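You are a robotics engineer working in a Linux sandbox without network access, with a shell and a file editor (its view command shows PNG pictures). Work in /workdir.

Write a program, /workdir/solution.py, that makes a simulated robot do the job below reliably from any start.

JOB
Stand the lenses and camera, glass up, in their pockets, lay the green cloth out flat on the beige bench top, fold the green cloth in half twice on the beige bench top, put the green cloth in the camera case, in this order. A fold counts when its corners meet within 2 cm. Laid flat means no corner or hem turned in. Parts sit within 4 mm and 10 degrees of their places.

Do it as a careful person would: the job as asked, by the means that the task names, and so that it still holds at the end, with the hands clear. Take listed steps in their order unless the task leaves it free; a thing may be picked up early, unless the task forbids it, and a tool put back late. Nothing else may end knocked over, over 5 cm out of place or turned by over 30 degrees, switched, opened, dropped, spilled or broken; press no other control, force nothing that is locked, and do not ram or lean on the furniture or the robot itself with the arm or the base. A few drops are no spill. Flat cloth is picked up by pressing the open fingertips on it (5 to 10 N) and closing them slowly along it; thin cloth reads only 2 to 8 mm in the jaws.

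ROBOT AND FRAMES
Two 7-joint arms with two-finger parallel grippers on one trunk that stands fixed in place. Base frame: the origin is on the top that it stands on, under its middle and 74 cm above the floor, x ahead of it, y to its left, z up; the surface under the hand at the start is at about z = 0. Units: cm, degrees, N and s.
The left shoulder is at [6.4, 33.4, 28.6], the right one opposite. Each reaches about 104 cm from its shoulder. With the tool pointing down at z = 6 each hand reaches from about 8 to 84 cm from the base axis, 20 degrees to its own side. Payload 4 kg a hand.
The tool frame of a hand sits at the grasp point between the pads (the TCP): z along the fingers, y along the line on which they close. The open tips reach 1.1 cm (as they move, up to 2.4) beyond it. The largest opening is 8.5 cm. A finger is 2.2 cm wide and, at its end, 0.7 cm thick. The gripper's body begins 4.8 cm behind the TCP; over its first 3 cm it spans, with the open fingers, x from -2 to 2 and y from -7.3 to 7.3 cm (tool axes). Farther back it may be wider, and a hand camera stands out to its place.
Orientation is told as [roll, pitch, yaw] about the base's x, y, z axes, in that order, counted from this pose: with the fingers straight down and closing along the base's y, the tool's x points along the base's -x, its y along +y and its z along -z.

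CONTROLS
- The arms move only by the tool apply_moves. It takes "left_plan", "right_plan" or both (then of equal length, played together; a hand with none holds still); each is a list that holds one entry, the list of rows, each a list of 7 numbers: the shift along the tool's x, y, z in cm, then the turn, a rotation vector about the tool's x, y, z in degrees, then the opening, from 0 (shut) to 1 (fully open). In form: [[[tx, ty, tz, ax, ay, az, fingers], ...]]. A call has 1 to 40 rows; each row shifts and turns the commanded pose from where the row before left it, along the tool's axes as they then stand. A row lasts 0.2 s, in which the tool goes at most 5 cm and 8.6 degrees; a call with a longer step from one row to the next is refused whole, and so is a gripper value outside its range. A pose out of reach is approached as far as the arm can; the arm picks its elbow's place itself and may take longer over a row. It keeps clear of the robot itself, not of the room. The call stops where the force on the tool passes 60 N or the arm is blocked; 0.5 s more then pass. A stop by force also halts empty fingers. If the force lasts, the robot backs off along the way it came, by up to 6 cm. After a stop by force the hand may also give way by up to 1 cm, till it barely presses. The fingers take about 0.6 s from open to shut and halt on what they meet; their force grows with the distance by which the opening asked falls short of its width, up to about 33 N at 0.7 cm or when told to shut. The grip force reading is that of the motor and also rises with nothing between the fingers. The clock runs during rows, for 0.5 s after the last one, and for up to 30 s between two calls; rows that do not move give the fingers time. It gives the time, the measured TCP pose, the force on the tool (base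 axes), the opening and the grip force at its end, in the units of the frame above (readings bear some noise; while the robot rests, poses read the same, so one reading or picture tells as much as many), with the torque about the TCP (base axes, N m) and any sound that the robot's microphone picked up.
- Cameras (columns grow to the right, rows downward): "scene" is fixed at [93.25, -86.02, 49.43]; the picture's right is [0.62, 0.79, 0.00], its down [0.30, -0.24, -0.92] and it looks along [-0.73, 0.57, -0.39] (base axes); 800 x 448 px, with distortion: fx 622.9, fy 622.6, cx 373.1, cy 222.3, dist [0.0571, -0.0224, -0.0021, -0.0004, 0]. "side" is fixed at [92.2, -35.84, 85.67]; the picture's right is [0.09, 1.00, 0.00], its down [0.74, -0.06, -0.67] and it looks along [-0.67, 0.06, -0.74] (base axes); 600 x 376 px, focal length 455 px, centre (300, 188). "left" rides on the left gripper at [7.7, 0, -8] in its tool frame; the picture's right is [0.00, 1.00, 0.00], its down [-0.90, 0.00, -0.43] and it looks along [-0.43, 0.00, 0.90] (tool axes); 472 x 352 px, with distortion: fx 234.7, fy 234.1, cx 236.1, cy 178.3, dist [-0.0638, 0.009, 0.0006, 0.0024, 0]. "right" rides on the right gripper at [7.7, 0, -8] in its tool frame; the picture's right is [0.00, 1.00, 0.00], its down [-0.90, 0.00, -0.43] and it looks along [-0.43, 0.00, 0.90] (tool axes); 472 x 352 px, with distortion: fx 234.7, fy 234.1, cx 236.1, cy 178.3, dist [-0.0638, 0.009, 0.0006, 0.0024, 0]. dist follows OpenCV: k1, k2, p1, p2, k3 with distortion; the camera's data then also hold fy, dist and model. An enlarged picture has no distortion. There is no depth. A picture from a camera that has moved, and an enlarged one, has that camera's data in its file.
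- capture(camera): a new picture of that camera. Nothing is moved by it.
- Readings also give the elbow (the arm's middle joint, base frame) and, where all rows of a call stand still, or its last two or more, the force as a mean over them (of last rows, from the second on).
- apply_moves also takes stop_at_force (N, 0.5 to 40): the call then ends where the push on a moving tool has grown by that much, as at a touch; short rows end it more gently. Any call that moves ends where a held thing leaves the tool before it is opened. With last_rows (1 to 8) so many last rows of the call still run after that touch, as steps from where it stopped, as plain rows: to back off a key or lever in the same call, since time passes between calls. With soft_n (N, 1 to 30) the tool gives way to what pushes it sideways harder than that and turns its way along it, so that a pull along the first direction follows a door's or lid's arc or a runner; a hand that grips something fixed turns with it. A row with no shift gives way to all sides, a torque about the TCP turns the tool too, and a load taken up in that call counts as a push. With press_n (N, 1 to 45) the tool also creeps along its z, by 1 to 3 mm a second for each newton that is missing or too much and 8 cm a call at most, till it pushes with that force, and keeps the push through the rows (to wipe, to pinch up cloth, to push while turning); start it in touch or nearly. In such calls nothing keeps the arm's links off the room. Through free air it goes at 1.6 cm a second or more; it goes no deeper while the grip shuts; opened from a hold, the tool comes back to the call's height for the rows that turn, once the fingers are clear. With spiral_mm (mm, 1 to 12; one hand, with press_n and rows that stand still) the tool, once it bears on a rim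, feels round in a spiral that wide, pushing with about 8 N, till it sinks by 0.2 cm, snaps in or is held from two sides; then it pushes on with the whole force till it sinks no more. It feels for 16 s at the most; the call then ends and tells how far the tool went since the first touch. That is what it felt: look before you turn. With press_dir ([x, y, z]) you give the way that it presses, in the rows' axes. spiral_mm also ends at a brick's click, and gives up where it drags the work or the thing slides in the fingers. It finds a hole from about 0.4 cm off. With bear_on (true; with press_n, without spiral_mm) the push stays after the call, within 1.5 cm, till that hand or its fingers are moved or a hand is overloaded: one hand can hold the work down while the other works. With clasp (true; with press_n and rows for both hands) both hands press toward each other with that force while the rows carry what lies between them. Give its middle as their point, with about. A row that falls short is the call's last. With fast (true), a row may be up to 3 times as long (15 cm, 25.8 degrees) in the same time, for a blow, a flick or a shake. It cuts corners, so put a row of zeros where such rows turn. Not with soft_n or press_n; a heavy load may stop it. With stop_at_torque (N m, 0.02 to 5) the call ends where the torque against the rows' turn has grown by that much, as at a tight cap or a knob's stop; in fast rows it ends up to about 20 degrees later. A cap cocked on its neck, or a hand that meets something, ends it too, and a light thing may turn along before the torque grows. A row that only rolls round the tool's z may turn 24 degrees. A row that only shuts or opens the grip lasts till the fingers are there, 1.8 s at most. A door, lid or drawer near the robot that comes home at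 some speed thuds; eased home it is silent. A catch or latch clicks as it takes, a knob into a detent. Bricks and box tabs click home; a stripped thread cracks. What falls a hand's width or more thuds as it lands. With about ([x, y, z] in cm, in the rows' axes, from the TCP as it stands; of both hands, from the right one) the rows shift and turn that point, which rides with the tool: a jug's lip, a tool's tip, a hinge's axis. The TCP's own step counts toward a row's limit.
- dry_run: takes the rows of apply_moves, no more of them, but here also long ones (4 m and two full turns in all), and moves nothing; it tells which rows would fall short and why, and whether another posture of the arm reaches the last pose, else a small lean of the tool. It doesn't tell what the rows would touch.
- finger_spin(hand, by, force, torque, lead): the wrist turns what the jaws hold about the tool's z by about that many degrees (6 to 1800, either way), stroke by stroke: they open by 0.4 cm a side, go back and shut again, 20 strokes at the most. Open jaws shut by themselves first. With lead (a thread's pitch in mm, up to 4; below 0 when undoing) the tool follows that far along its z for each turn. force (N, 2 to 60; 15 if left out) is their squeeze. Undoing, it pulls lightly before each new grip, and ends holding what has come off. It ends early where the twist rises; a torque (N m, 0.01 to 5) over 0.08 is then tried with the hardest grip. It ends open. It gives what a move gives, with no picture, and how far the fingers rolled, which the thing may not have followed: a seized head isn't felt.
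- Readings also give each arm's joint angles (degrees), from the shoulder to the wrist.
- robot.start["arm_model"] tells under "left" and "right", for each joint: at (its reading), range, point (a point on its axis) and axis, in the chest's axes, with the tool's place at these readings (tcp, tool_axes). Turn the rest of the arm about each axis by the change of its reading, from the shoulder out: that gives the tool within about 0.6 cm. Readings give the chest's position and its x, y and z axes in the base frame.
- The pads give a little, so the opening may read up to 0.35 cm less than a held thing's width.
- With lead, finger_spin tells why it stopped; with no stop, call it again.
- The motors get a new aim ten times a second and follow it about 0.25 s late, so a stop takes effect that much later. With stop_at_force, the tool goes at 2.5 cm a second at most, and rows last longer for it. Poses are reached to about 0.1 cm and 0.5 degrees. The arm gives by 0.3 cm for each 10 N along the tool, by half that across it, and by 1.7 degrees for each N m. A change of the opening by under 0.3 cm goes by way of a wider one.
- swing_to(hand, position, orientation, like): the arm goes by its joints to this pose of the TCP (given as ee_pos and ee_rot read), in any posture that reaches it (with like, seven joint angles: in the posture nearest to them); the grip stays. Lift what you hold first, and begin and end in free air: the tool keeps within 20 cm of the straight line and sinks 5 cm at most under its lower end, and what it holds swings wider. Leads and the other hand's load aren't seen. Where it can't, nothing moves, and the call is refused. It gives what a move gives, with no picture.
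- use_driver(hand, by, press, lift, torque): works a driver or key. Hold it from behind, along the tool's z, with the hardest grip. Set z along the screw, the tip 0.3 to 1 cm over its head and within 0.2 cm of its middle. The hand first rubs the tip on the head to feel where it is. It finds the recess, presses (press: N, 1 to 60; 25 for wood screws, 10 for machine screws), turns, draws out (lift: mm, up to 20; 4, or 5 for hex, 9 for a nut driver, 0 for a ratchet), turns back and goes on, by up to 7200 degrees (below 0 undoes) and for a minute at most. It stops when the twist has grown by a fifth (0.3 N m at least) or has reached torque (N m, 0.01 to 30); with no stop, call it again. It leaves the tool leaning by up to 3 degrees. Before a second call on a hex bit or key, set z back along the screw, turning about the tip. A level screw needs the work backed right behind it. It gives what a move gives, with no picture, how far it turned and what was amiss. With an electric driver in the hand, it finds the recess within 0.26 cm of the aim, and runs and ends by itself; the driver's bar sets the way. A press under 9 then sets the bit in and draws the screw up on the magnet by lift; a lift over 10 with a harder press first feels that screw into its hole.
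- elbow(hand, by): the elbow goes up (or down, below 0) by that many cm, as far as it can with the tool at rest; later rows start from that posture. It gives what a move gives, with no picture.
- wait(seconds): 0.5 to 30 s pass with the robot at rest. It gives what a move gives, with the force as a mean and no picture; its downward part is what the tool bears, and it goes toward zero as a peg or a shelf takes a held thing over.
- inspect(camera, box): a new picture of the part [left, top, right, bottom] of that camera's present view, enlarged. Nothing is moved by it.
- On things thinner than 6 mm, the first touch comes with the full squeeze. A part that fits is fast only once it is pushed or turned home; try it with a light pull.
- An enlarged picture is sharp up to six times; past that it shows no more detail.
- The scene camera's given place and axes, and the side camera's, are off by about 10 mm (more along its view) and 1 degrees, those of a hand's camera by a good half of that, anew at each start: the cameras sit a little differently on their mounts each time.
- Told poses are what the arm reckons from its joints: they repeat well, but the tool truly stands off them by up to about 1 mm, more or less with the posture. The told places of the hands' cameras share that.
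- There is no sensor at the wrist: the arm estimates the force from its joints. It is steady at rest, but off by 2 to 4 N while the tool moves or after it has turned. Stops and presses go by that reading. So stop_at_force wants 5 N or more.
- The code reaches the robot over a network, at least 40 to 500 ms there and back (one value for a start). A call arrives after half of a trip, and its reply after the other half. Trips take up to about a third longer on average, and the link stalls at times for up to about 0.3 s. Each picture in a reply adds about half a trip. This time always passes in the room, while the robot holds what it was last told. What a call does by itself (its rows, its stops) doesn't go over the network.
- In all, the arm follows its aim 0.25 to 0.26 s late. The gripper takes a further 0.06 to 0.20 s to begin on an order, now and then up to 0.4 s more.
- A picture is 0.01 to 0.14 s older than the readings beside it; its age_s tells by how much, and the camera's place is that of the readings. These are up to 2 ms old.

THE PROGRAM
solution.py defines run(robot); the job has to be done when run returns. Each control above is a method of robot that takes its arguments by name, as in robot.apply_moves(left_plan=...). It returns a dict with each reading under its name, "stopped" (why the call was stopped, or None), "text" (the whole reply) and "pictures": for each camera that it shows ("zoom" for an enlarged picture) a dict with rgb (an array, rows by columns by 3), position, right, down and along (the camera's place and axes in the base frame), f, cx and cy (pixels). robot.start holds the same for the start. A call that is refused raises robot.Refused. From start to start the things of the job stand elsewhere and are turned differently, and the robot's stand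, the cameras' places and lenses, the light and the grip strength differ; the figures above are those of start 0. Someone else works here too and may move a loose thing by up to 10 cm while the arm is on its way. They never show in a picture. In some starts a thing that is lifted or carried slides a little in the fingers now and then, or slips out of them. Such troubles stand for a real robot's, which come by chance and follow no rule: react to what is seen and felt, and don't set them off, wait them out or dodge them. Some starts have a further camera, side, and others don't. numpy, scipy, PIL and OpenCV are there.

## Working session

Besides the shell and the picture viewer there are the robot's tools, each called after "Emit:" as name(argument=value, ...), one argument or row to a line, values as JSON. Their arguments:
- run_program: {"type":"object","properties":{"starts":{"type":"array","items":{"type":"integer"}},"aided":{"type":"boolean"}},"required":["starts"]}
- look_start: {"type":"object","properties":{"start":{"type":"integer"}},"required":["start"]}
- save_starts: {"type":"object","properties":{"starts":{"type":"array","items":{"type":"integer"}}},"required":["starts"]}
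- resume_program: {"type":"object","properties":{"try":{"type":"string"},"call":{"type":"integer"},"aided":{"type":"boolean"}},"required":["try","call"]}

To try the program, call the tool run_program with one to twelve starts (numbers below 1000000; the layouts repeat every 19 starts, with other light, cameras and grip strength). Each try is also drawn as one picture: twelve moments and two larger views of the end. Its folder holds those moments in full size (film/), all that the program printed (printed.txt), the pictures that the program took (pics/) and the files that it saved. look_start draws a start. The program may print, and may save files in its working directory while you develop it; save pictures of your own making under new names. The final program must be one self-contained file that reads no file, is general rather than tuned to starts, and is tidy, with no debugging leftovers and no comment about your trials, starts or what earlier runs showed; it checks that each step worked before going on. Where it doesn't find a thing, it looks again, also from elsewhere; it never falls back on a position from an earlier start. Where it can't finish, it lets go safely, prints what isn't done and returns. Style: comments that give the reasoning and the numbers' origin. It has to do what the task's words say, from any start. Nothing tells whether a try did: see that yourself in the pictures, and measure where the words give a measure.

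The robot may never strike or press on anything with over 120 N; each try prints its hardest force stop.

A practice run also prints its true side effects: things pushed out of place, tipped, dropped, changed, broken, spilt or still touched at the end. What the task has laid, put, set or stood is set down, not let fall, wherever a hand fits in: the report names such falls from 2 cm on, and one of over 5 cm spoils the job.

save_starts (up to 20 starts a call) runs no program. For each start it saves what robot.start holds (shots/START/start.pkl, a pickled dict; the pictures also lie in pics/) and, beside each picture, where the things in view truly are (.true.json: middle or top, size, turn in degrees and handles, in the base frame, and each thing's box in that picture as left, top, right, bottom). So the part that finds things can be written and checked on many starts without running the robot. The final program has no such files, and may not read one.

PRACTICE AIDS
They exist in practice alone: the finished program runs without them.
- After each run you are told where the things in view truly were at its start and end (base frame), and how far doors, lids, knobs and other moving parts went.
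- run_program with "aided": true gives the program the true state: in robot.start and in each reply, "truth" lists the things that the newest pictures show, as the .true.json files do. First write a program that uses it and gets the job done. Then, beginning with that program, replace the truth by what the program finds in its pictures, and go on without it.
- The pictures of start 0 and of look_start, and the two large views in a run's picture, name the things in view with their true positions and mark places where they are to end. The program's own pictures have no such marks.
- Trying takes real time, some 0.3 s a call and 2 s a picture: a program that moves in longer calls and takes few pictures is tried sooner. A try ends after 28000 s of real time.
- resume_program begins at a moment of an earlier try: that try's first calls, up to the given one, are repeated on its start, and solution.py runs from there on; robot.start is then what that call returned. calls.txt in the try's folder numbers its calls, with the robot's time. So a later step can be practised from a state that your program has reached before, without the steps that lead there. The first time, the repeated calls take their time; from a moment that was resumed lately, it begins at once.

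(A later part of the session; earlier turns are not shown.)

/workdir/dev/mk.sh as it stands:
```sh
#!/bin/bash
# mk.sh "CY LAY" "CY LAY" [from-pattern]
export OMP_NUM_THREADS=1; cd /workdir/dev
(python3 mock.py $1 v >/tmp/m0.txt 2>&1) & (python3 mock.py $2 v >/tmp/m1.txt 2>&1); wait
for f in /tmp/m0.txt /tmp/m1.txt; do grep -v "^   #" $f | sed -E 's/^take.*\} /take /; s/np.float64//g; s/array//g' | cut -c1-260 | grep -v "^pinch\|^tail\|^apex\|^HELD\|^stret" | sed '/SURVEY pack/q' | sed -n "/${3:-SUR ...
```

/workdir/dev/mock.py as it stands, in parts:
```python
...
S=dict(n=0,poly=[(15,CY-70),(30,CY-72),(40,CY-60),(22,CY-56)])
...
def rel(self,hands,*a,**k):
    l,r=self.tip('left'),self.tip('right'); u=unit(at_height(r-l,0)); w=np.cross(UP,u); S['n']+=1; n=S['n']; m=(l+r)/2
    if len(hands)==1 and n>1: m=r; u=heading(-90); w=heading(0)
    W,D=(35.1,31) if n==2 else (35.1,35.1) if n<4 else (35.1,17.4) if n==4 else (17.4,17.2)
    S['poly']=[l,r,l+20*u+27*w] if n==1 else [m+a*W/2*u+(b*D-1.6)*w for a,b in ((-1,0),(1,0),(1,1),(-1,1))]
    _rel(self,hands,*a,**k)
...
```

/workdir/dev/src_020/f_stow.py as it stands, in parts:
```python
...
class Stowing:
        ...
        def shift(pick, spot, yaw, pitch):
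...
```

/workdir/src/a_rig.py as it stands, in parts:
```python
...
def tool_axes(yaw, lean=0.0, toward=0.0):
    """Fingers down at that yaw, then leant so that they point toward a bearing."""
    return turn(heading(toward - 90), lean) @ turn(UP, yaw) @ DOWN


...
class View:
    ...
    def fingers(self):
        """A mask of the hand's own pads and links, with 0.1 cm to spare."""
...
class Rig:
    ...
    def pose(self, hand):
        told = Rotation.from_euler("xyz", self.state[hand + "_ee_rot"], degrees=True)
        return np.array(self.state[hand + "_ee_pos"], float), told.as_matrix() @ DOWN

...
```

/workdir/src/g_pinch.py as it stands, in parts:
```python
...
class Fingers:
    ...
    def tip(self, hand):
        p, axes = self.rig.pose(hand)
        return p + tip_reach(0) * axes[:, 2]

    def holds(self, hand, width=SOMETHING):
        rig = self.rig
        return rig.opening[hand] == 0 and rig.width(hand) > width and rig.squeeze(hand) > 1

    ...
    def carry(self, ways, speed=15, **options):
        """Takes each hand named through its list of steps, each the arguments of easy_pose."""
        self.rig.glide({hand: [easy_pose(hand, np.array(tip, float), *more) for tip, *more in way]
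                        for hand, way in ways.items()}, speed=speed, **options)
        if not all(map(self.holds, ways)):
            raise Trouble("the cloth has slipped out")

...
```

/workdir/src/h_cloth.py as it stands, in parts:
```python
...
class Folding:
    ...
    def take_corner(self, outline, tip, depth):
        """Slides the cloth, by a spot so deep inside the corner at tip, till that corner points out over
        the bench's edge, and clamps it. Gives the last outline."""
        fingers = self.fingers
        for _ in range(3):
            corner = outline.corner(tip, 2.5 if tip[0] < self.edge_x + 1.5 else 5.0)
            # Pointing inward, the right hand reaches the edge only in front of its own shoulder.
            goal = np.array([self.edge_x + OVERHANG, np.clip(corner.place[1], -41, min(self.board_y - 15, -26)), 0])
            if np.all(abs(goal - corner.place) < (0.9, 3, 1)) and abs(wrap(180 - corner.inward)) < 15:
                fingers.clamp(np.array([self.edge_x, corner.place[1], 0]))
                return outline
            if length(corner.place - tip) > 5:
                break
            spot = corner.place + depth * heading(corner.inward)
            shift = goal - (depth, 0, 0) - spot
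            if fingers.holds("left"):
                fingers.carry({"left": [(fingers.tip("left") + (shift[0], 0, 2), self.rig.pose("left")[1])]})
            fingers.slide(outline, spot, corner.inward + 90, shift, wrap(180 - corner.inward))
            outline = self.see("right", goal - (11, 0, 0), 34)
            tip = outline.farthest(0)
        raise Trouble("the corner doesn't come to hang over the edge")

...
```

```bash
cd /workdir; cat src/a_rig.py
```

```text
import collections
import contextlib
import functools
import itertools

import cv2
import numpy as np
from scipy import ndimage
from scipy.spatial.transform import Rotation

HANDS = ("left", "right")
SIDE = {"left": 1.0, "right": -1.0}
OTHER = {"left": "right", "right": "left"}
UP = np.array([0.0, 0.0, 1.0])
DOWN = np.diag([-1.0, 1.0, -1.0])  # the tool's axes at roll = pitch = yaw = 0


class Trouble(Exception):
    """A step did not work; whoever catches it looks again and retries."""


def attempt(step, times=2):
    """Runs a step, and again if it meets trouble. Tells whether it got through."""
    for _ in range(times):
        try:
            step()
            return True
        except Trouble as trouble:
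            print(f"Trouble: {trouble}.")
    return False


# ---------------------------------------------------------------- geometry

def unit(v):
    v = np.asarray(v, float)
    return v / np.maximum(np.linalg.norm(v, axis=-1, keepdims=True), 1e-9)


def length(v):
    return np.linalg.norm(v, axis=-1)


def at_height(p, z):
    return np.array([p[0], p[1], z], float)


def heading(degrees):
    return np.array([np.cos(np.radians(degrees)), np.sin(np.radians(degrees)), 0.0])


def bearing(v):
    return float(np.degrees(np.arctan2(v[1], v[0])))


def wrap(degrees):
    return (degrees + 180.0) % 360.0 - 180.0


def turn(axis, degrees):
    return cv2.Rodrigues(unit(axis) * np.radians(degrees))[0]


def turn_between(a, b):
    """Rotation vector (degrees, in a's axes) that takes the axes a to the axes b."""
    return Rotation.from_matrix(a.T @ b).as_rotvec(degrees=True)


def tool_axes(yaw, lean=0.0, toward=0.0):
    """Fingers down at that yaw, then leant so that they point toward a bearing."""
    return turn(heading(toward - 90), lean) @ turn(UP, yaw) @ DOWN


def lean_and_yaw(axes):
    """Undoes tool_axes: the lean as a rotation vector, and the yaw, in degrees."""
    lean = unit(np.cross(-UP, axes[:, 2])) * np.degrees(np.arccos(np.clip(-axes[2, 2], -1, 1)))
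    return lean, bearing(-(turn(lean, -length(lean)) @ axes)[:, 0])


# ---------------------------------------------------------------- the arms

# From arm_model: shoulder to elbow, elbow to wrist, wrist to TCP.
UPPER_ARM, FOREARM, WRIST = 42.1, 31.4, 30.95


def shoulder(hand):
    return np.array([6.0, 33.0 * SIDE[hand], 28.6])


def posture(hand, p, axes):
    """Joint angles for a tool pose with the elbow straight up, or None if out of reach."""
    d = p - WRIST * axes[:, 2] - shoulder(hand)
    cos_elbow = (d @ d - UPPER_ARM ** 2 - FOREARM ** 2) / (2 * UPPER_ARM * FOREARM)
    if abs(cos_elbow) > 1:
        return None
    elbow = np.arccos(cos_elbow)
    swing = np.arctan2(d[1], d[0])
    lift = np.arctan2(np.hypot(d[0], d[1]), d[2]) - np.arctan2(
        FOREARM * np.sin(elbow), UPPER_ARM + FOREARM * cos_elbow)
    ca, sa, cb, sb = np.cos(swing), np.sin(swing), np.cos(lift + elbow), np.sin(lift + elbow)
    m = np.array([[ca * cb, sa * cb, -sb], [-sa, ca, 0], [ca * sb, sa * sb, cb]]) @ axes
    s = SIDE[hand]
    return np.degrees([-s * swing, lift, 0.0, elbow, s * np.arctan2(m[1, 2], m[0, 2]),
                       np.arccos(np.clip(m[2, 2], -1, 1)), s * np.arctan2(-m[2, 1], m[2, 0])])


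def easy_yaw(hand, p):
    """The yaw that leaves the last joint in the middle of its range."""
    return bearing(np.asarray(p, float) - shoulder(hand)) + 180.0


def strain(hand, p, axes, bent_back=False):
    """Under 1 the pose is comfortable. Beyond, a joint nears its end, and the arm answers
    that by throwing its elbow out, as far as the walls behind and beside the bench. The wrist is
    bent_back if the tool got there by tipping outward in the arm's own plane."""
    q = posture(hand, p, axes)
    if q is None:
        return 9.0
    if bent_back:
        q[4:] = 0, 61, 0  # as good as mid-range
    # Two arms' radii and the camera on the wrist want 19 cm from the other arm's column.
    gap = min(length((at - shoulder(OTHER[hand]))[:2]) for at in (p - WRIST * axes[:, 2],
                                                                  p - WRIST / 2 * axes[:, 2]))
    return max(abs(q[0]) / 95, (45 - q[1]) / 50, abs(q[3] - 80) / 58, abs(q[4]) / 110,
               abs(q[5] - 61) / 49, abs(q[6]) / 122, 1 + (19 - gap) / 20)


def unwound(hand, p, axes):
    """lean_and_yaw, with the yaw counted on from the one that is easiest on the last joint."""
    lean, yaw = lean_and_yaw(axes)
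    middle = easy_yaw(hand, p - WRIST * axes[:, 2])
    return lean, middle + wrap(yaw - middle)


def between(hand, start, end, shares):
    """Poses on the straight way between two, turning the way round the last joint allows."""
    leans, yaws = zip(unwound(hand, *start[:2]), unwound(hand, *end[:2]))
    poses = []
    for share in shares:
        lean = leans[0] + share * (leans[1] - leans[0])
        yaw = yaws[0] + share * (yaws[1] - yaws[0])
        poses.append((start[0] + share * (end[0] - start[0]),
                      turn(lean, length(lean)) @ turn(UP, yaw) @ DOWN))
    return poses


def tip_reach(opening):
    """How far the tips stand beyond the TCP: they swing on 5.7 cm links, from 1.1 to 2.4 cm."""
    return np.sqrt(5.7 ** 2 - (opening / 2 - 0.55) ** 2) - 3.27


def easy_pose(hand, tip, wanted, toward=None):
    """The pose with the shut fingertips at tip, leant from the wanted axes as little as
    comfortable reach allows: toward that bearing or back, else in the arm's own plane."""
    if toward is None:
        toward = bearing(tip - shoulder(hand))
    best = None
    for lean in np.arange(-55, 56, 2.5):
        axes = turn(heading(toward - 90), lean) @ wanted
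        p = tip - tip_reach(0) * axes[:, 2]
        cost = max(strain(hand, p, axes), 0.92) + abs(lean) / 400
        if best is None or cost < best[0]:
            best = cost, p, axes
    return best[1:]


@functools.lru_cache(None)
def hand_skin(opening):
    """Points on the pads, the fingers' backs and the balls of hand_balls, in the tool's axes."""
    middles, radii = hand_balls(np.zeros(3), np.eye(3), opening)
    spokes = unit(np.array(list(np.ndindex(3, 3, 3))) - 1)
    fingers = [(x * wide, s * (opening / 2 + out), tip_reach(opening) - back - more)
               for wide, out, back in ((1.1, 0, 0), (1.1, 0.75, 0), (0.8, 1.5, 0.8))
               for x in (-1, 0, 1) for s in (-1, 1) for more in (0, 1.5, 3)]
    return np.vstack([fingers, *(middles[:, None] + radii[:, None, None] * spokes)])


def hand_balls(p, axes, opening):
    """Middles and radii of balls that cover the hand behind its pads: links, knuckles, camera,
    the two boxes on the wrist, the body and the wrist joint."""
    balls = np.array([ball for s in (-1, 1) for ball in (
        (0, s * (opening / 2 + 1.3), tip_reach(opening) - 5.4, 1.9), (0, s * 5.2, -7.0, 2.1),
        (6.5, s * 3.0, -15.0, 2.3))] + [
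        (8.2, 0, -9.3, 2.3), (-4.8, 0, -11.0, 2.2), (0, 0, -10.0, 4.0), (0, 0, -16.0, 4.3),
        (0, 0, -23.0, 4.5), (0, 0, -WRIST, 6.0)])
    return p + balls[:, :3] @ axes.T, balls[:, 3]


def arm_balls(hand, p, axes, opening):
    """hand_balls and more of them along the arm. The robot keeps its links' axes 11 cm apart."""
    middles, radii = hand_balls(p, axes, opening)
    q = posture(hand, p, axes)
    if q is None:
        return middles, radii
    elbow = shoulder(hand) + UPPER_ARM * turn(heading(90 - SIDE[hand] * q[0]), q[1]) @ UP
    links = np.vstack([np.linspace(shoulder(hand), elbow, 10), np.linspace(elbow, middles[-1], 7)])
    return np.vstack([middles, links]), np.r_[radii, np.full(len(links), 5.5)]


def clearance(balls, others):
    return (length(balls[0][:, None] - others[0]) - balls[1][:, None] - others[1]).min()


# ---------------------------------------------------------------- pictures

# A hand camera's place, and its right, down and along as columns, in the tool's axes.
CAMERA_PLACE = np.array([7.7, 0.0, -8.0])
CAMERA_AXES = turn([0, 1, 0], -25.45) @ turn(UP, 90)


class View:
    """A hand camera's picture. mount is that camera's error (shift in cm, turn in degrees, both
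    in its own axes); all its views share the array, so calibrating corrects the older ones too."""

    def __init__(self, picture, mount, tool, opening):
        self.tool, self.opening = tool, opening
        self.rgb = np.ascontiguousarray(picture["rgb"])
        # For ratios of brightness; the 12 drowns the grain in the dark.
        self.smooth = cv2.GaussianBlur(self.rgb.astype(np.float32), (0, 0), 0.7) + 12
        self.mount = mount
        # Counted from the told pose of the tool, so that its error cancels when the tool goes there.
        self.told_eye = tool[0] + tool[1] @ CAMERA_PLACE
        self.told_axes = tool[1] @ CAMERA_AXES
        self.focal = np.array([picture["f"], picture.get("fy", picture["f"])], float)
        self.centre = np.array([picture["cx"], picture["cy"]]) - 0.5  # to count from a pixel's middle
        self.dist = np.array(picture.get("dist", np.zeros(5)), float)
        self.size = np.array(self.rgb.shape[1::-1])

    @property
    def eye(self):
        return self.told_eye + self.told_axes @ self.mount[:3]

    @property
    def axes(self):
        return self.told_axes @ turn(self.mount[3:], length(self.mount[3:]))

    def pixels(self, points):
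        local = (np.asarray(points, float) - self.eye) @ self.axes
        xy = local[..., :2] / np.maximum(local[..., 2:], 1e-3)
        if self.dist.any():
            k1, k2, p1, p2, _ = self.dist
            x, y = xy[..., 0], xy[..., 1]
            r = np.minimum(x * x + y * y, 2.5)  # the polynomial folds back outside the picture
            gain = 1 + k1 * r + k2 * r * r
            xy = np.stack([x * gain + 2 * p1 * x * y + p2 * (r + 2 * x * x),
                           y * gain + 2 * p2 * x * y + p1 * (r + 2 * y * y)], axis=-1)
        return xy * self.focal + self.centre

    def rays(self, pixels):
        xy = (np.asarray(pixels, float).reshape(-1, 1, 2) - self.centre) / self.focal
        xy = cv2.undistortPoints(xy, np.eye(3), self.dist).reshape(-1, 2)
        return unit(np.c_[xy, np.ones(len(xy))] @ self.axes.T)

    def on_plane(self, pixels, z):
        rays = self.rays(pixels)
        return self.eye + rays * ((z - self.eye[2]) / rays[:, 2:])

    def inside(self, pixels):
        return np.all((pixels >= 0) & (pixels <= self.size - 1), axis=-1)

    def bench_colour(self):
        """The colour of the pale things in the picture, mostly bench; it tells the colour cast."""
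        total = self.smooth.sum(axis=2)
        pale = (np.ptp(self.smooth, axis=2) < 0.085 * total) & (total > np.percentile(total, 60))
        return np.median(self.smooth[pale], axis=0) if pale.sum() > 500 else np.full(3, total.mean() / 2.5)

    def cover(self, bodies):
        """A mask of the pixels that these convex bodies, each given by points, cover."""
        mask = np.zeros(self.rgb.shape[:2], np.uint8)
        for points in bodies:
            hull = cv2.convexHull(np.clip(self.pixels(points), -2e4, 2e4).round().astype(np.int32))
            cv2.fillConvexPoly(mask, hull, 1)
        return mask

    def fingers(self):
        """A mask of the hand's own pads and links, with 0.1 cm to spare."""
        p, axes = self.tool
        gap, tip = self.opening / 2, tip_reach(self.opening) - 0.28  # as the pads show in pictures
        return self.cover(p + box_points(middle, half) @ axes.T for s in (-1, 1) for middle, half in (
            ((0, s * (gap + 0.4), tip - 1.9), (1.2, 0.5, 2.0)),
            ((0, s * (gap + 1.1), tip - 2.6), (0.9, 0.6, 2.2)),
            ((0, s * (gap + 1.6), tip - 6.2), (2.0, 1.8, 2.4))))

    def pad_outline(self):
        """Points and tangents on the three edges of each pad that stand against the background."""
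        p, axes = self.tool
        gap, tip = self.opening / 2, tip_reach(self.opening) - 0.28
        edges = np.array([[(1.1, gap + 0.55, tip), (1.1, gap + 0.15, tip)],
                          [(0.55, gap - 0.04, tip), (-0.65, gap - 0.04, tip)],
                          [(-1.1, gap + 0.03, tip - 0.9), (-1.1, gap + 0.03, tip - 3.0)]])
        points = [np.linspace(a, b, 10) for s in (-1, 1) for a, b in edges * (1, s, 1)]
        tangents = [-s * unit(b - a) for s in (-1, 1) for a, b in edges * (1, s, 1)]
        return p + np.vstack(points) @ axes.T, np.repeat(tangents, 10, axis=0) @ axes.T


# ---------------------------------------------------------------- the robot

FULL_OPENING = 8.5
ROW_SECONDS = 0.2


class Rig:
    """Moves in the base frame and pictures, on top of the robot's own calls."""

    def __init__(self, robot):
        self.robot = robot
        self.state = dict(robot.start)
        self.opening = {hand: min(self.width(hand), FULL_OPENING) for hand in HANDS}
        self.mount = {hand: np.zeros(6) for hand in HANDS}
        self.first_view = {hand: View(robot.start["pictures"][hand], self.mount[hand],
                                      self.pose(hand), self.width(hand)) for hand in HANDS}

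    def call(self, name, **arguments):
        try:
            reply = getattr(self.robot, name)(**arguments)
        except self.robot.Refused as refusal:
            raise Trouble(f"{name} was refused: {refusal}") from None
        self.state.update(reply)
        return reply

    def pose(self, hand):
        told = Rotation.from_euler("xyz", self.state[hand + "_ee_rot"], degrees=True)
        return np.array(self.state[hand + "_ee_pos"], float), told.as_matrix() @ DOWN

    def width(self, hand):
        return float(self.state[hand + "_width"])

    def squeeze(self, hand):
        return float(self.state[hand + "_gripper_force"])

    def force(self, hand):
        return np.array(self.state[hand + "_force"], float)

    def move(self, paths, speed=20.0, rest=0, **options):
        """Takes each hand named in paths through its list of (position, axes) or (position, axes,
        opening in cm), the hands in step, at up to speed cm/s. Tells why it stopped, or None."""
        now = {hand: (*self.pose(hand), self.opening[hand]) for hand in paths}
        rows = {hand: [] for hand in paths}
        for goals in zip(*paths.values()):
            goals = {hand: (*goal, now[hand][2])[:3] for hand, goal in zip(paths, goals)}
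            count = 1
            for hand, goal in goals.items():
                way = between(hand, now[hand], goal, np.linspace(0, 1, 5))
                degrees = 4 * max(length(turn_between(a[1], b[1])) for a, b in zip(way, way[1:]))
                count = max(count, degrees / 8.0,  # a row may turn 8.6 degrees
                            length(goal[0] - now[hand][0]) / (speed * ROW_SECONDS),
                            abs(goal[2] - now[hand][2]) / (speed * ROW_SECONDS))
            count = int(np.ceil(count))
            shares = np.arange(1, count + 1) / count
            for hand, goal in goals.items():
                p, axes, opening = now[hand]
                for share, (next_p, next_axes) in zip(shares, between(hand, now[hand], goal, shares)):
                    fingers = np.clip((opening + share * (goal[2] - opening)) / FULL_OPENING, 0, 1)
                    row = [*(axes.T @ (next_p - p)), *turn_between(axes, next_axes), fingers]
                    rows[hand].append([float(value) for value in row])
                    p, axes = next_p, next_axes
                now[hand] = goal
        for hand in paths:
            rows[hand] += [[0.0] * 6 + rows[hand][-1][6:]] * rest
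            self.opening[hand] = now[hand][2]
        for first in range(0, len(rows[hand]), 40):
            plans = {hand + "_plan": [rows[hand][first:first + 40]] for hand in paths}
            stopped = self.call("apply_moves", **plans, **options)["stopped"]
            if stopped:
                return stopped
        return None

    def glide(self, paths, **options):
        """A move on which nothing should be met or lost."""
        stopped = self.move(paths, **options)
        if stopped:
            raise Trouble(stopped)
        for hand, path in paths.items():  # the robot holds an arm back from the other without a word
            p, axes = self.pose(hand)
            if length(p - path[-1][0]) > 1.0 or length(turn_between(axes, path[-1][1])) > 5:
                raise Trouble(f"the {hand} hand fell short of its aim")

    def swing(self, hand, p, axes):
        angles = Rotation.from_matrix(axes @ DOWN).as_euler("xyz", degrees=True)
        self.call("swing_to", hand=hand, position=p.tolist(), orientation=angles.tolist(),
                  like=posture(hand, p, axes).tolist())

    def raise_elbow(self, hand):
        """Rows let the elbow drift sideways, toward the walls; this puts it back on top."""
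        q = posture(hand, *self.pose(hand))
        if q is not None:
            top = shoulder(hand)[2] + UPPER_ARM * np.cos(np.radians(q[1]))
            sag = top - self.state[hand + "_elbow"][2]
            if sag > 1.0:
                self.call("elbow", hand=hand, by=float(sag + 1.0))

    def look(self, hand, points=None):
        """A picture from that hand: the whole, or enlarged on these points."""
        p, axes = self.pose(hand)
        if points is None:
            picture = self.call("capture", camera=hand)["pictures"][hand]
        else:
            # The camera rides on the tool, so its first picture tells where a point of the
            # tool's frame shows.
            first = self.first_view[hand]
            pixels = first.pixels((np.asarray(points) - p) @ axes @ first.tool[1].T + first.tool[0])
            half = np.clip((np.ptp(pixels, axis=0) / first.size).max(), 1 / 6, 1) * first.size / 2
            middle = np.clip((pixels.min(axis=0) + pixels.max(axis=0)) / 2, half, first.size - half)
            box = [int(round(v)) for v in (*(middle - half), *(middle + half))]
            picture = self.call("inspect", camera=hand, box=box)["pictures"]["zoom"]
        return View(picture, self.mount[hand], (p, axes), self.width(hand))


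def viewpoint(hand, target, distance, slant=0.0, toward=0.0, twist=0.0):
    """A comfortable tool pose whose camera sees target from that distance, as nearly as may be
    along a line slanted toward a bearing and with the last joint twisted that far."""
    best = None
    wanted = tool_axes(0, slant, toward)[:, 2]
    outward = heading(bearing(target - shoulder(hand)))
    for give in np.linspace(-0.9, 0.9, 13):
        sight = unit(wanted + give * outward)
        for less in (1.0, 0.7, 0.4, 0.0):
            axes = tool_axes(easy_yaw(hand, target - (distance + 20) * sight) + less * twist,
                             np.degrees(np.arccos(-sight[2])), bearing(sight))
            # The part of the picture above the fingers has its middle 18 degrees off the tool's z.
            axes = axes @ turn([0, 1, 0], 18)
            p = target - distance * sight - axes @ CAMERA_PLACE
            cost = 20 * max(strain(hand, p, axes) - 0.95, 0) + abs(give) + 0.5 * (1 - less)
            if best is None or cost < best[0]:
                best = cost, p, axes
    return best[1:]


def box_points(middle, half):
    signs = np.array([[x, y, z] for x in (-1, 1) for y in (-1, 1) for z in (-1, 1)])
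    return np.asarray(middle) + signs * half
```

```bash
cd /workdir; cat src/e_scene.py
```

```text
# ---------------------------------------------------------------- what stands where

class Relief:
    """The heights of everything on the bench, on a raster."""

    LOW, HIGH, STEP = np.array([-15.0, -100.0]), np.array([95.0, 100.0]), 0.2

    def __init__(self, case, parts):
        grid = plane_grid(self.LOW, self.HIGH, self.STEP, 0)
        self.heights = case.height(grid).astype(np.float32)
        for part in sorted(parts, key=lambda part: np.vstack(part.bodies())[:, 2].max()):
            corners = np.vstack(part.bodies())
            cv2.fillConvexPoly(self.heights, cv2.convexHull(self.cells(corners)[:, ::-1].copy()),
                               corners[:, 2].max())
        self.wall_y = case.board.origin[1] + 63  # on the left, at the bench's end
        self.widened = {}

    def cells(self, points):
        cells = np.round((points[..., :2] - self.LOW) / self.STEP).astype(np.int32)
        return np.clip(cells, 0, np.array(self.heights.shape, np.int32) - 1)

    def room(self, points, margin):
        """How far the lowest of these points is above whatever stands within margin of it."""
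        if margin not in self.widened:
            size = 2 * round(margin / self.STEP) + 1
            self.widened[margin] = cv2.dilate(self.heights,
                                              cv2.getStructuringElement(cv2.MORPH_ELLIPSE, (size, size)))
        return (points[:, 2] - self.widened[margin][tuple(self.cells(points).T)]).min()

    def cramped(self, points):
        """Whether any of these points comes near the wall, the trunk or an arm's column."""
        columns = np.array([np.zeros(3), *map(shoulder, HANDS)])
        return points[:, 1].max() > self.wall_y - 3 or length((points[:, None] - columns)[..., :2]).min() < 8


def posed(points, pose):
    return pose[0] + points @ pose[1].T


def raised(pose, by):
    return pose[0] + by * UP, pose[1]


def low_way(hand, start, end, points, relief, spare):
    """Poses from start to above end, just so high that these points, which ride with the tool,
    pass spare cm over and beside everything. The way bends round the arm's own column."""
    poses = between(hand, start, end, np.linspace(0, 1, 41))
    spokes = np.array([at_height(p - WRIST * axes[:, 2] - shoulder(hand), 0) for p, axes in poses])
    lack = np.maximum(min(length(spokes[0]), length(spokes[-1]), 32) - length(spokes), 0)
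    poses = [(p + push, axes) for (p, axes), push in zip(poses, lack[:, None] * unit(spokes))]
    needed = [pose[0][2] + spare - relief.room(posed(points, pose), spare) for pose in poses]
    level = max((z for z, (p, _) in zip(needed, poses) if z > p[2]), default=0)
    return [(at_height(p, max(p[2], z)), axes)
            for z, (p, axes) in zip([level] * 6 + needed[-1:], poses[::8] + poses[-1:])]


class Scene:
    """What is known of the bench, and the ways across it."""

    def __init__(self, rig):
        self.rig = rig
        self.case = None
        self.parts = {}

    def relief(self, without=None):
        return Relief(self.case, [part for name, part in self.parts.items() if name != without])

    def travel(self, hand, pose, opening=FULL_OPENING, other_stays=False):
        """Takes the empty hand to a pose, or as far above it as clears everything by 1.6 cm. The other
        arm makes way if it has to and its fingers are open."""
        rig, other = self.rig, OTHER[hand]
        if length(rig.pose(hand)[0] - pose[0]) + length(turn_between(rig.pose(hand)[1], pose[1])) < 1:
            return
        points = np.vstack([hand_skin(opening), hand_skin(round(rig.width(hand), 1))])
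        relief = self.relief()
        p, axes = rig.pose(hand)
        way = [(p, axes)]
        if axes[2, 0] > 0.5 and axes[:, 2] @ unit(at_height(p - shoulder(hand), 0)) > 0.6:
            # A wrist that is bent back comes forward the way it went.
            way += low_way(hand, way[0], easy_pose(hand, p, tool_axes(easy_yaw(hand, p))), points, relief, 1.6)
        way += low_way(hand, way[-1], pose, points, relief, 1.6)
        if rig.opening[other] > 0 and not other_stays:
            balls = arm_balls(other, *rig.pose(other), rig.width(other))
            if min(clearance(arm_balls(hand, *step, opening), balls) for step in way[2:]) < 2:
                self.park(other, other_stays=True)
        rig.glide({hand: way[1:2] + [(*step, opening) for step in way[2:]]}, rest=1)
        rig.raise_elbow(hand)

    def park(self, hand, other_stays=False):
        """Takes a hand to its own side, out of the other's way and sight."""
        y = self.case.origin[1]
        p = np.array([33, max(y + 50, 40) if hand == "left" else min(y - 45, -35), 36.0])
        self.travel(hand, (p, tool_axes(easy_yaw(hand, p))), other_stays=other_stays)

    def look_at(self, hand, target, distance, slant=0.0, toward=0.0, twist=0.0, points=None):
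        self.travel(hand, viewpoint(hand, target, distance, slant, toward, twist))
        return self.rig.look(hand, points)

    def get_bearings(self):
        """Unwinds the wrists, finds the case, and calibrates each hand's camera on its foam."""
        rig = self.rig
        rig.swing("right", np.array([40, -45, 40.0]), tool_axes(180))
        rig.swing("left", np.array([43, 12, 40.0]), tool_axes(180))
        self.case = self.search_case("left")
        for hand in ("right", "left"):
            self.park(OTHER[hand])
            for _ in range(3):
                if self.calibrate(hand):
                    break
                self.case = self.search_case(hand)
            else:
                raise Trouble(f"the {hand} camera's pictures of the case don't agree")

    def search_case(self, hand):
        first = 12 if self.case is None else self.case.origin[1]
        for y in (first, first - 15, first + 15):
            self.rig.glide({hand: [easy_pose(hand, np.array([43, y, 37.6]), tool_axes(180))]}, rest=1)
            case = find_case(self.rig.look(hand))
            if case:
                return case
        raise Trouble("the case isn't to be seen")

    def calibrate(self, hand):
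        rig, strip = self.rig, self.case.strip()
        outward = bearing(strip.mean(axis=0) - shoulder(hand))
        views, pad_views = [], []
        for way in ((25, 22, outward + 90, -70), (34, 0, 0, 0), (25, 22, outward - 90, 70)):
            self.travel(hand, viewpoint(hand, strip.mean(axis=0), *way), 4.0)
            views.append(rig.look(hand, strip))
            pad_views.append(rig.look(hand, posed(box_points([0, 0, 0.5], [1.2, 3.8, 2.0]), rig.pose(hand))))
        rig.mount[hand][:] = 0
        case, share = fit_case(views, [find_strip(view, self.case) for view in views],
                               mounts=[rig.mount[hand]], pad_views=pad_views)
        print("calibrated", hand, case.pose, share, rig.mount[hand])
        if share < 0.6:
            rig.mount[hand][:] = 0
            return False
        self.case = case
        return True

    def seat(self, name):
        """The part as it stands in its pocket."""
        return Part(name, self.case.pocket(name) + SHAPES[name][1] / 2 * UP, self.case.axes)

    def seated(self, name):
        """Whether the part was last seen in its pocket, inside the job's 4 mm and 10 degrees."""
        part = self.parts.get(name)
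        return part is not None and length(part.middle - self.seat(name).middle) < 0.35 and part.tilt < 8

    def follow_case(self, case):
        """Takes a new measure of the case; what sits in its pockets has gone along."""
        seated = list(filter(self.seated, SHAPES))
        case.board = self.case.board
        self.case = case
        self.parts.update({name: self.seat(name) for name in seated})

    def measure_case(self, hand):
        """Finds the case again from above, also if it was moved. The grip stays."""
        rig = self.rig
        for enough in (0.87, 0.8, 0.7):  # the long sides alone make up 0.77
            strip = self.case.strip()
            self.travel(hand, viewpoint(hand, strip.mean(axis=0), 27, 15, 180), rig.opening[hand])
            view = rig.look(hand, strip)
            case, share = max((fit_case([view], [guess], self.parts.values())
                               for guess in (self.case, find_strip(view, self.case))), key=lambda fit: fit[1])
            print("case", case.pose, share)
            if share > enough:
                return self.follow_case(case)
            self.follow_case(self.search_case(hand))
        raise Trouble("the pockets aren't to be seen")

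    def check_pockets(self, hand):
        """Measures the parts believed to be in their pockets, and forgets those that aren't there."""
        self.rig.move({hand: [(*raised(self.rig.pose(hand), 2), FULL_OPENING)]})
        self.measure_case(hand)
        for name in list(filter(self.seated, SHAPES)):
            seat = self.seat(name)
            view = self.rig.look(hand, box_points(seat.middle + UP, 3.0))
            # Held upright and at the seat's height, one that leans or stands high shows off to one side.
            self.parts[name], share = refit_part(
                seat, view, self.hiding(view, seat),
                lambda part: 10 * np.r_[part.middle[2] - seat.middle[2], 2 * part.axis[:2]],
                all_round(0.15), (0.15, 0.12))
            print("pocket", name, self.parts[name].middle - seat.middle, self.parts[name].tilt, share)
            if share < 0.72 or not self.seated(name):
                del self.parts[name]

    def hiding(self, view, part):
        """A mask of where the fingers, nearer parts or a pocket's walls hide this part."""
        distance = length(part.middle - view.eye)
        mask = view.fingers() | view.cover(
            body for other in self.parts.values() for body in other.bodies()
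            if other.name != part.name and length(other.middle - view.eye) < distance)
        if within(self.case.to_own(part.middle), *Case.FOAM):
            points = part.to_base(1.15 * skin(part.name, 0.3)[0])
            if points[:, 2].min() < Case.FOAM_Z - 1:
                mask |= 1 - view.cover([points[points[:, 2] > Case.FOAM_Z + 0.3]])
        return mask
```

```bash
cd /workdir; python3 - <<'E'
s=open('src/h_cloth.py').read()
s=s.replace("""            if fingers.holds("left"):
                fingers.carry({"left": [(fingers.tip("left") + (shift[0], 0, 2), self.rig.pose("left")[1])]})
""","""            if fingers.holds("left"):  # it goes along, and leans its wrist away from the right forearm
                fingers.carry({"left": [(fingers.tip("left") + (shift[0], 0, 2), tool_axes(180, 25, -90))]})
""")
open('src/h_cloth.py','w').write(s)
s=open('dev/mock.py').read()
s=s.replace("    S['poly']=[l,r,l+20*u+27*w] if n==1 else [","    if n!=5: S['poly']=[l,r,l+20*u+27*w] if n==1 else [")
open('dev/mock.py','w').write(s)
E
cd dev; ./b.sh 14; ./mk.sh "-9 0" "21 3"
```

```text
11:31:38
SURVEY heap -> 0
take 0.979822757207943 [(([-0.54,  1.6 ,  0.  ]), 108.6926186571612)]
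take 21.653060601431395 [(([-19.64,  -4.2 ,   0.  ]), 107.36518156277882)]
  roll 18 left -70
take 1.2303479207054235 [(([ 0., -0.,  0.]), 179.4440999547412)]
CLAMP [ 57.5 -41.    0. ]
clamp right 0.25 30.0 [ 58.3 -41.    1.1]
  roll 32 left 91
  ! 35 ['shake_out', 'smooth_out', 'rel', 'release'] {'left': ((1.11), ([ 17., -26.,   3.]), ([ 80.,  45.,   0., 103.,  18.,   7.,  37.]))} gap 2.6 room 0.2 
  ! 36 ['survey', 'make_room', 'travel', 'glide'] {'left': ((1.09), ([ 17., -25.,  11.]), ([ 80.,  36.,   0., 103.,  10.,  13.,  45.]))} gap 2.6 room 8.0 
SURVEY shake_out -> 0
take 10.088108432773485 [(([-12.  ,   2.04,   0.  ]), 90.2174855346308), (([-0.  ,  2.07,  0.  ]), 90.00000000000047)]
  ! 48 ['lay_again', 'smooth_out', 'rel', 'release'] {'left': ((1.05), ([ 18., -25.,   3.]), ([ 75.,  47.,   0.,  99., -23.,  14.,  36.]))} gap 4.7 room 0.2 
SURVEY lay_again -> 1
take 2.6760258205240612 [(([ 0., -0.,  0.]), 90.0), (([ 0., -0.,  0.]), 90.0)]
SURVEY halve -> 2
take 1.3930191453535492 [(([ 0., -0.,  0.]), 175.0000000000001)]
CLAMP [ 57.5  -36.69   0.  ]
clamp right 0.25 30.0 [ 58.3  -36.69   1.1 ]
take 12.018157112144884 [(([-10.39,  -6.59,   0.  ]), 135.2868168914018)]
BELOW [ 52.89 -26.83   0.  ] [ 53.45 -39.45   0.  ]
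SURVEY quarter -> 3
take 1.379267007411756 [(([ 0., -0.,  0.]), 134.9999999999999)]
CLAMP [ 57.5 -41.    0. ]
clamp right 0.25 30.0 [ 58.3 -41.    1.1]
  roll 95 right -135
SURVEY pack -> 3

SURVEY heap -> 0
take 1.6606924219062442 [(([-0.54,  1.6 ,  0.  ]), 108.69261865716118)]
take 4.976454663979391 [(([-8.18, -0.62,  0.  ]), 107.17186944714592)]
  roll 18 left -72
take 1.3174410038173991 [(([ 0., -0.,  0.]), 179.44409995474098)]
CLAMP [ 57.5 -39.    0. ]
clamp right 0.25 30.0 [ 58.3 -39.    1.1]
  roll 32 left 90
SURVEY shake_out -> 0
take 2.817754615010365 [(([ 0.  ,  2.07, -0.  ]), 89.99999999999976), (([ 0.  ,  2.07, -0.  ]), 89.99999999999976)]
SURVEY lay_again -> 1
take 2.7953440395385254 [(([ 0., -0.,  0.]), 90.00000000000023), (([ 0., -0.,  0.]), 90.00000000000023)]
SURVEY halve -> 2
take 1.386271878268827 [(([ 0., -0.,  0.]), 175.00000000000017)]
CLAMP [ 57.5  -29.19   0.  ]
clamp right 0.25 30.0 [ 58.3  -29.19   1.1 ]
take 11.83982871456915 [(([-10.39,  -6.59,   0.  ]), 135.28681689140197)]
BELOW [ 52.89 -19.33   0.  ] [ 53.45 -31.95   0.  ]
SURVEY quarter -> 3
take 1.3556231928143283 [(([ 0., -0.,  0.]), 134.99999999999983)]
CLAMP [ 57.5 -34.5   0. ]
clamp right 0.25 30.0 [ 58.3 -34.5   1.1]
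  roll 94 right -135
  ! 96 ['f', 'pack', 'rel', 'release'] {'right': ((1.03), ([31., 29., 11.]), ([ 75.,  68.,   0.,  29.,  15.,  90., -31.]))} gap 4.1 room 1.2 
  ! 98 ['see', 'look_at', 'travel', 'glide'] {'right': ((1.03), ([32., 28., 13.]), ([ 74.,  61.,   0.,  41.,  16.,  83., -41.]))} gap 4.1 room 6.5 
SURVEY pack -> 3
```

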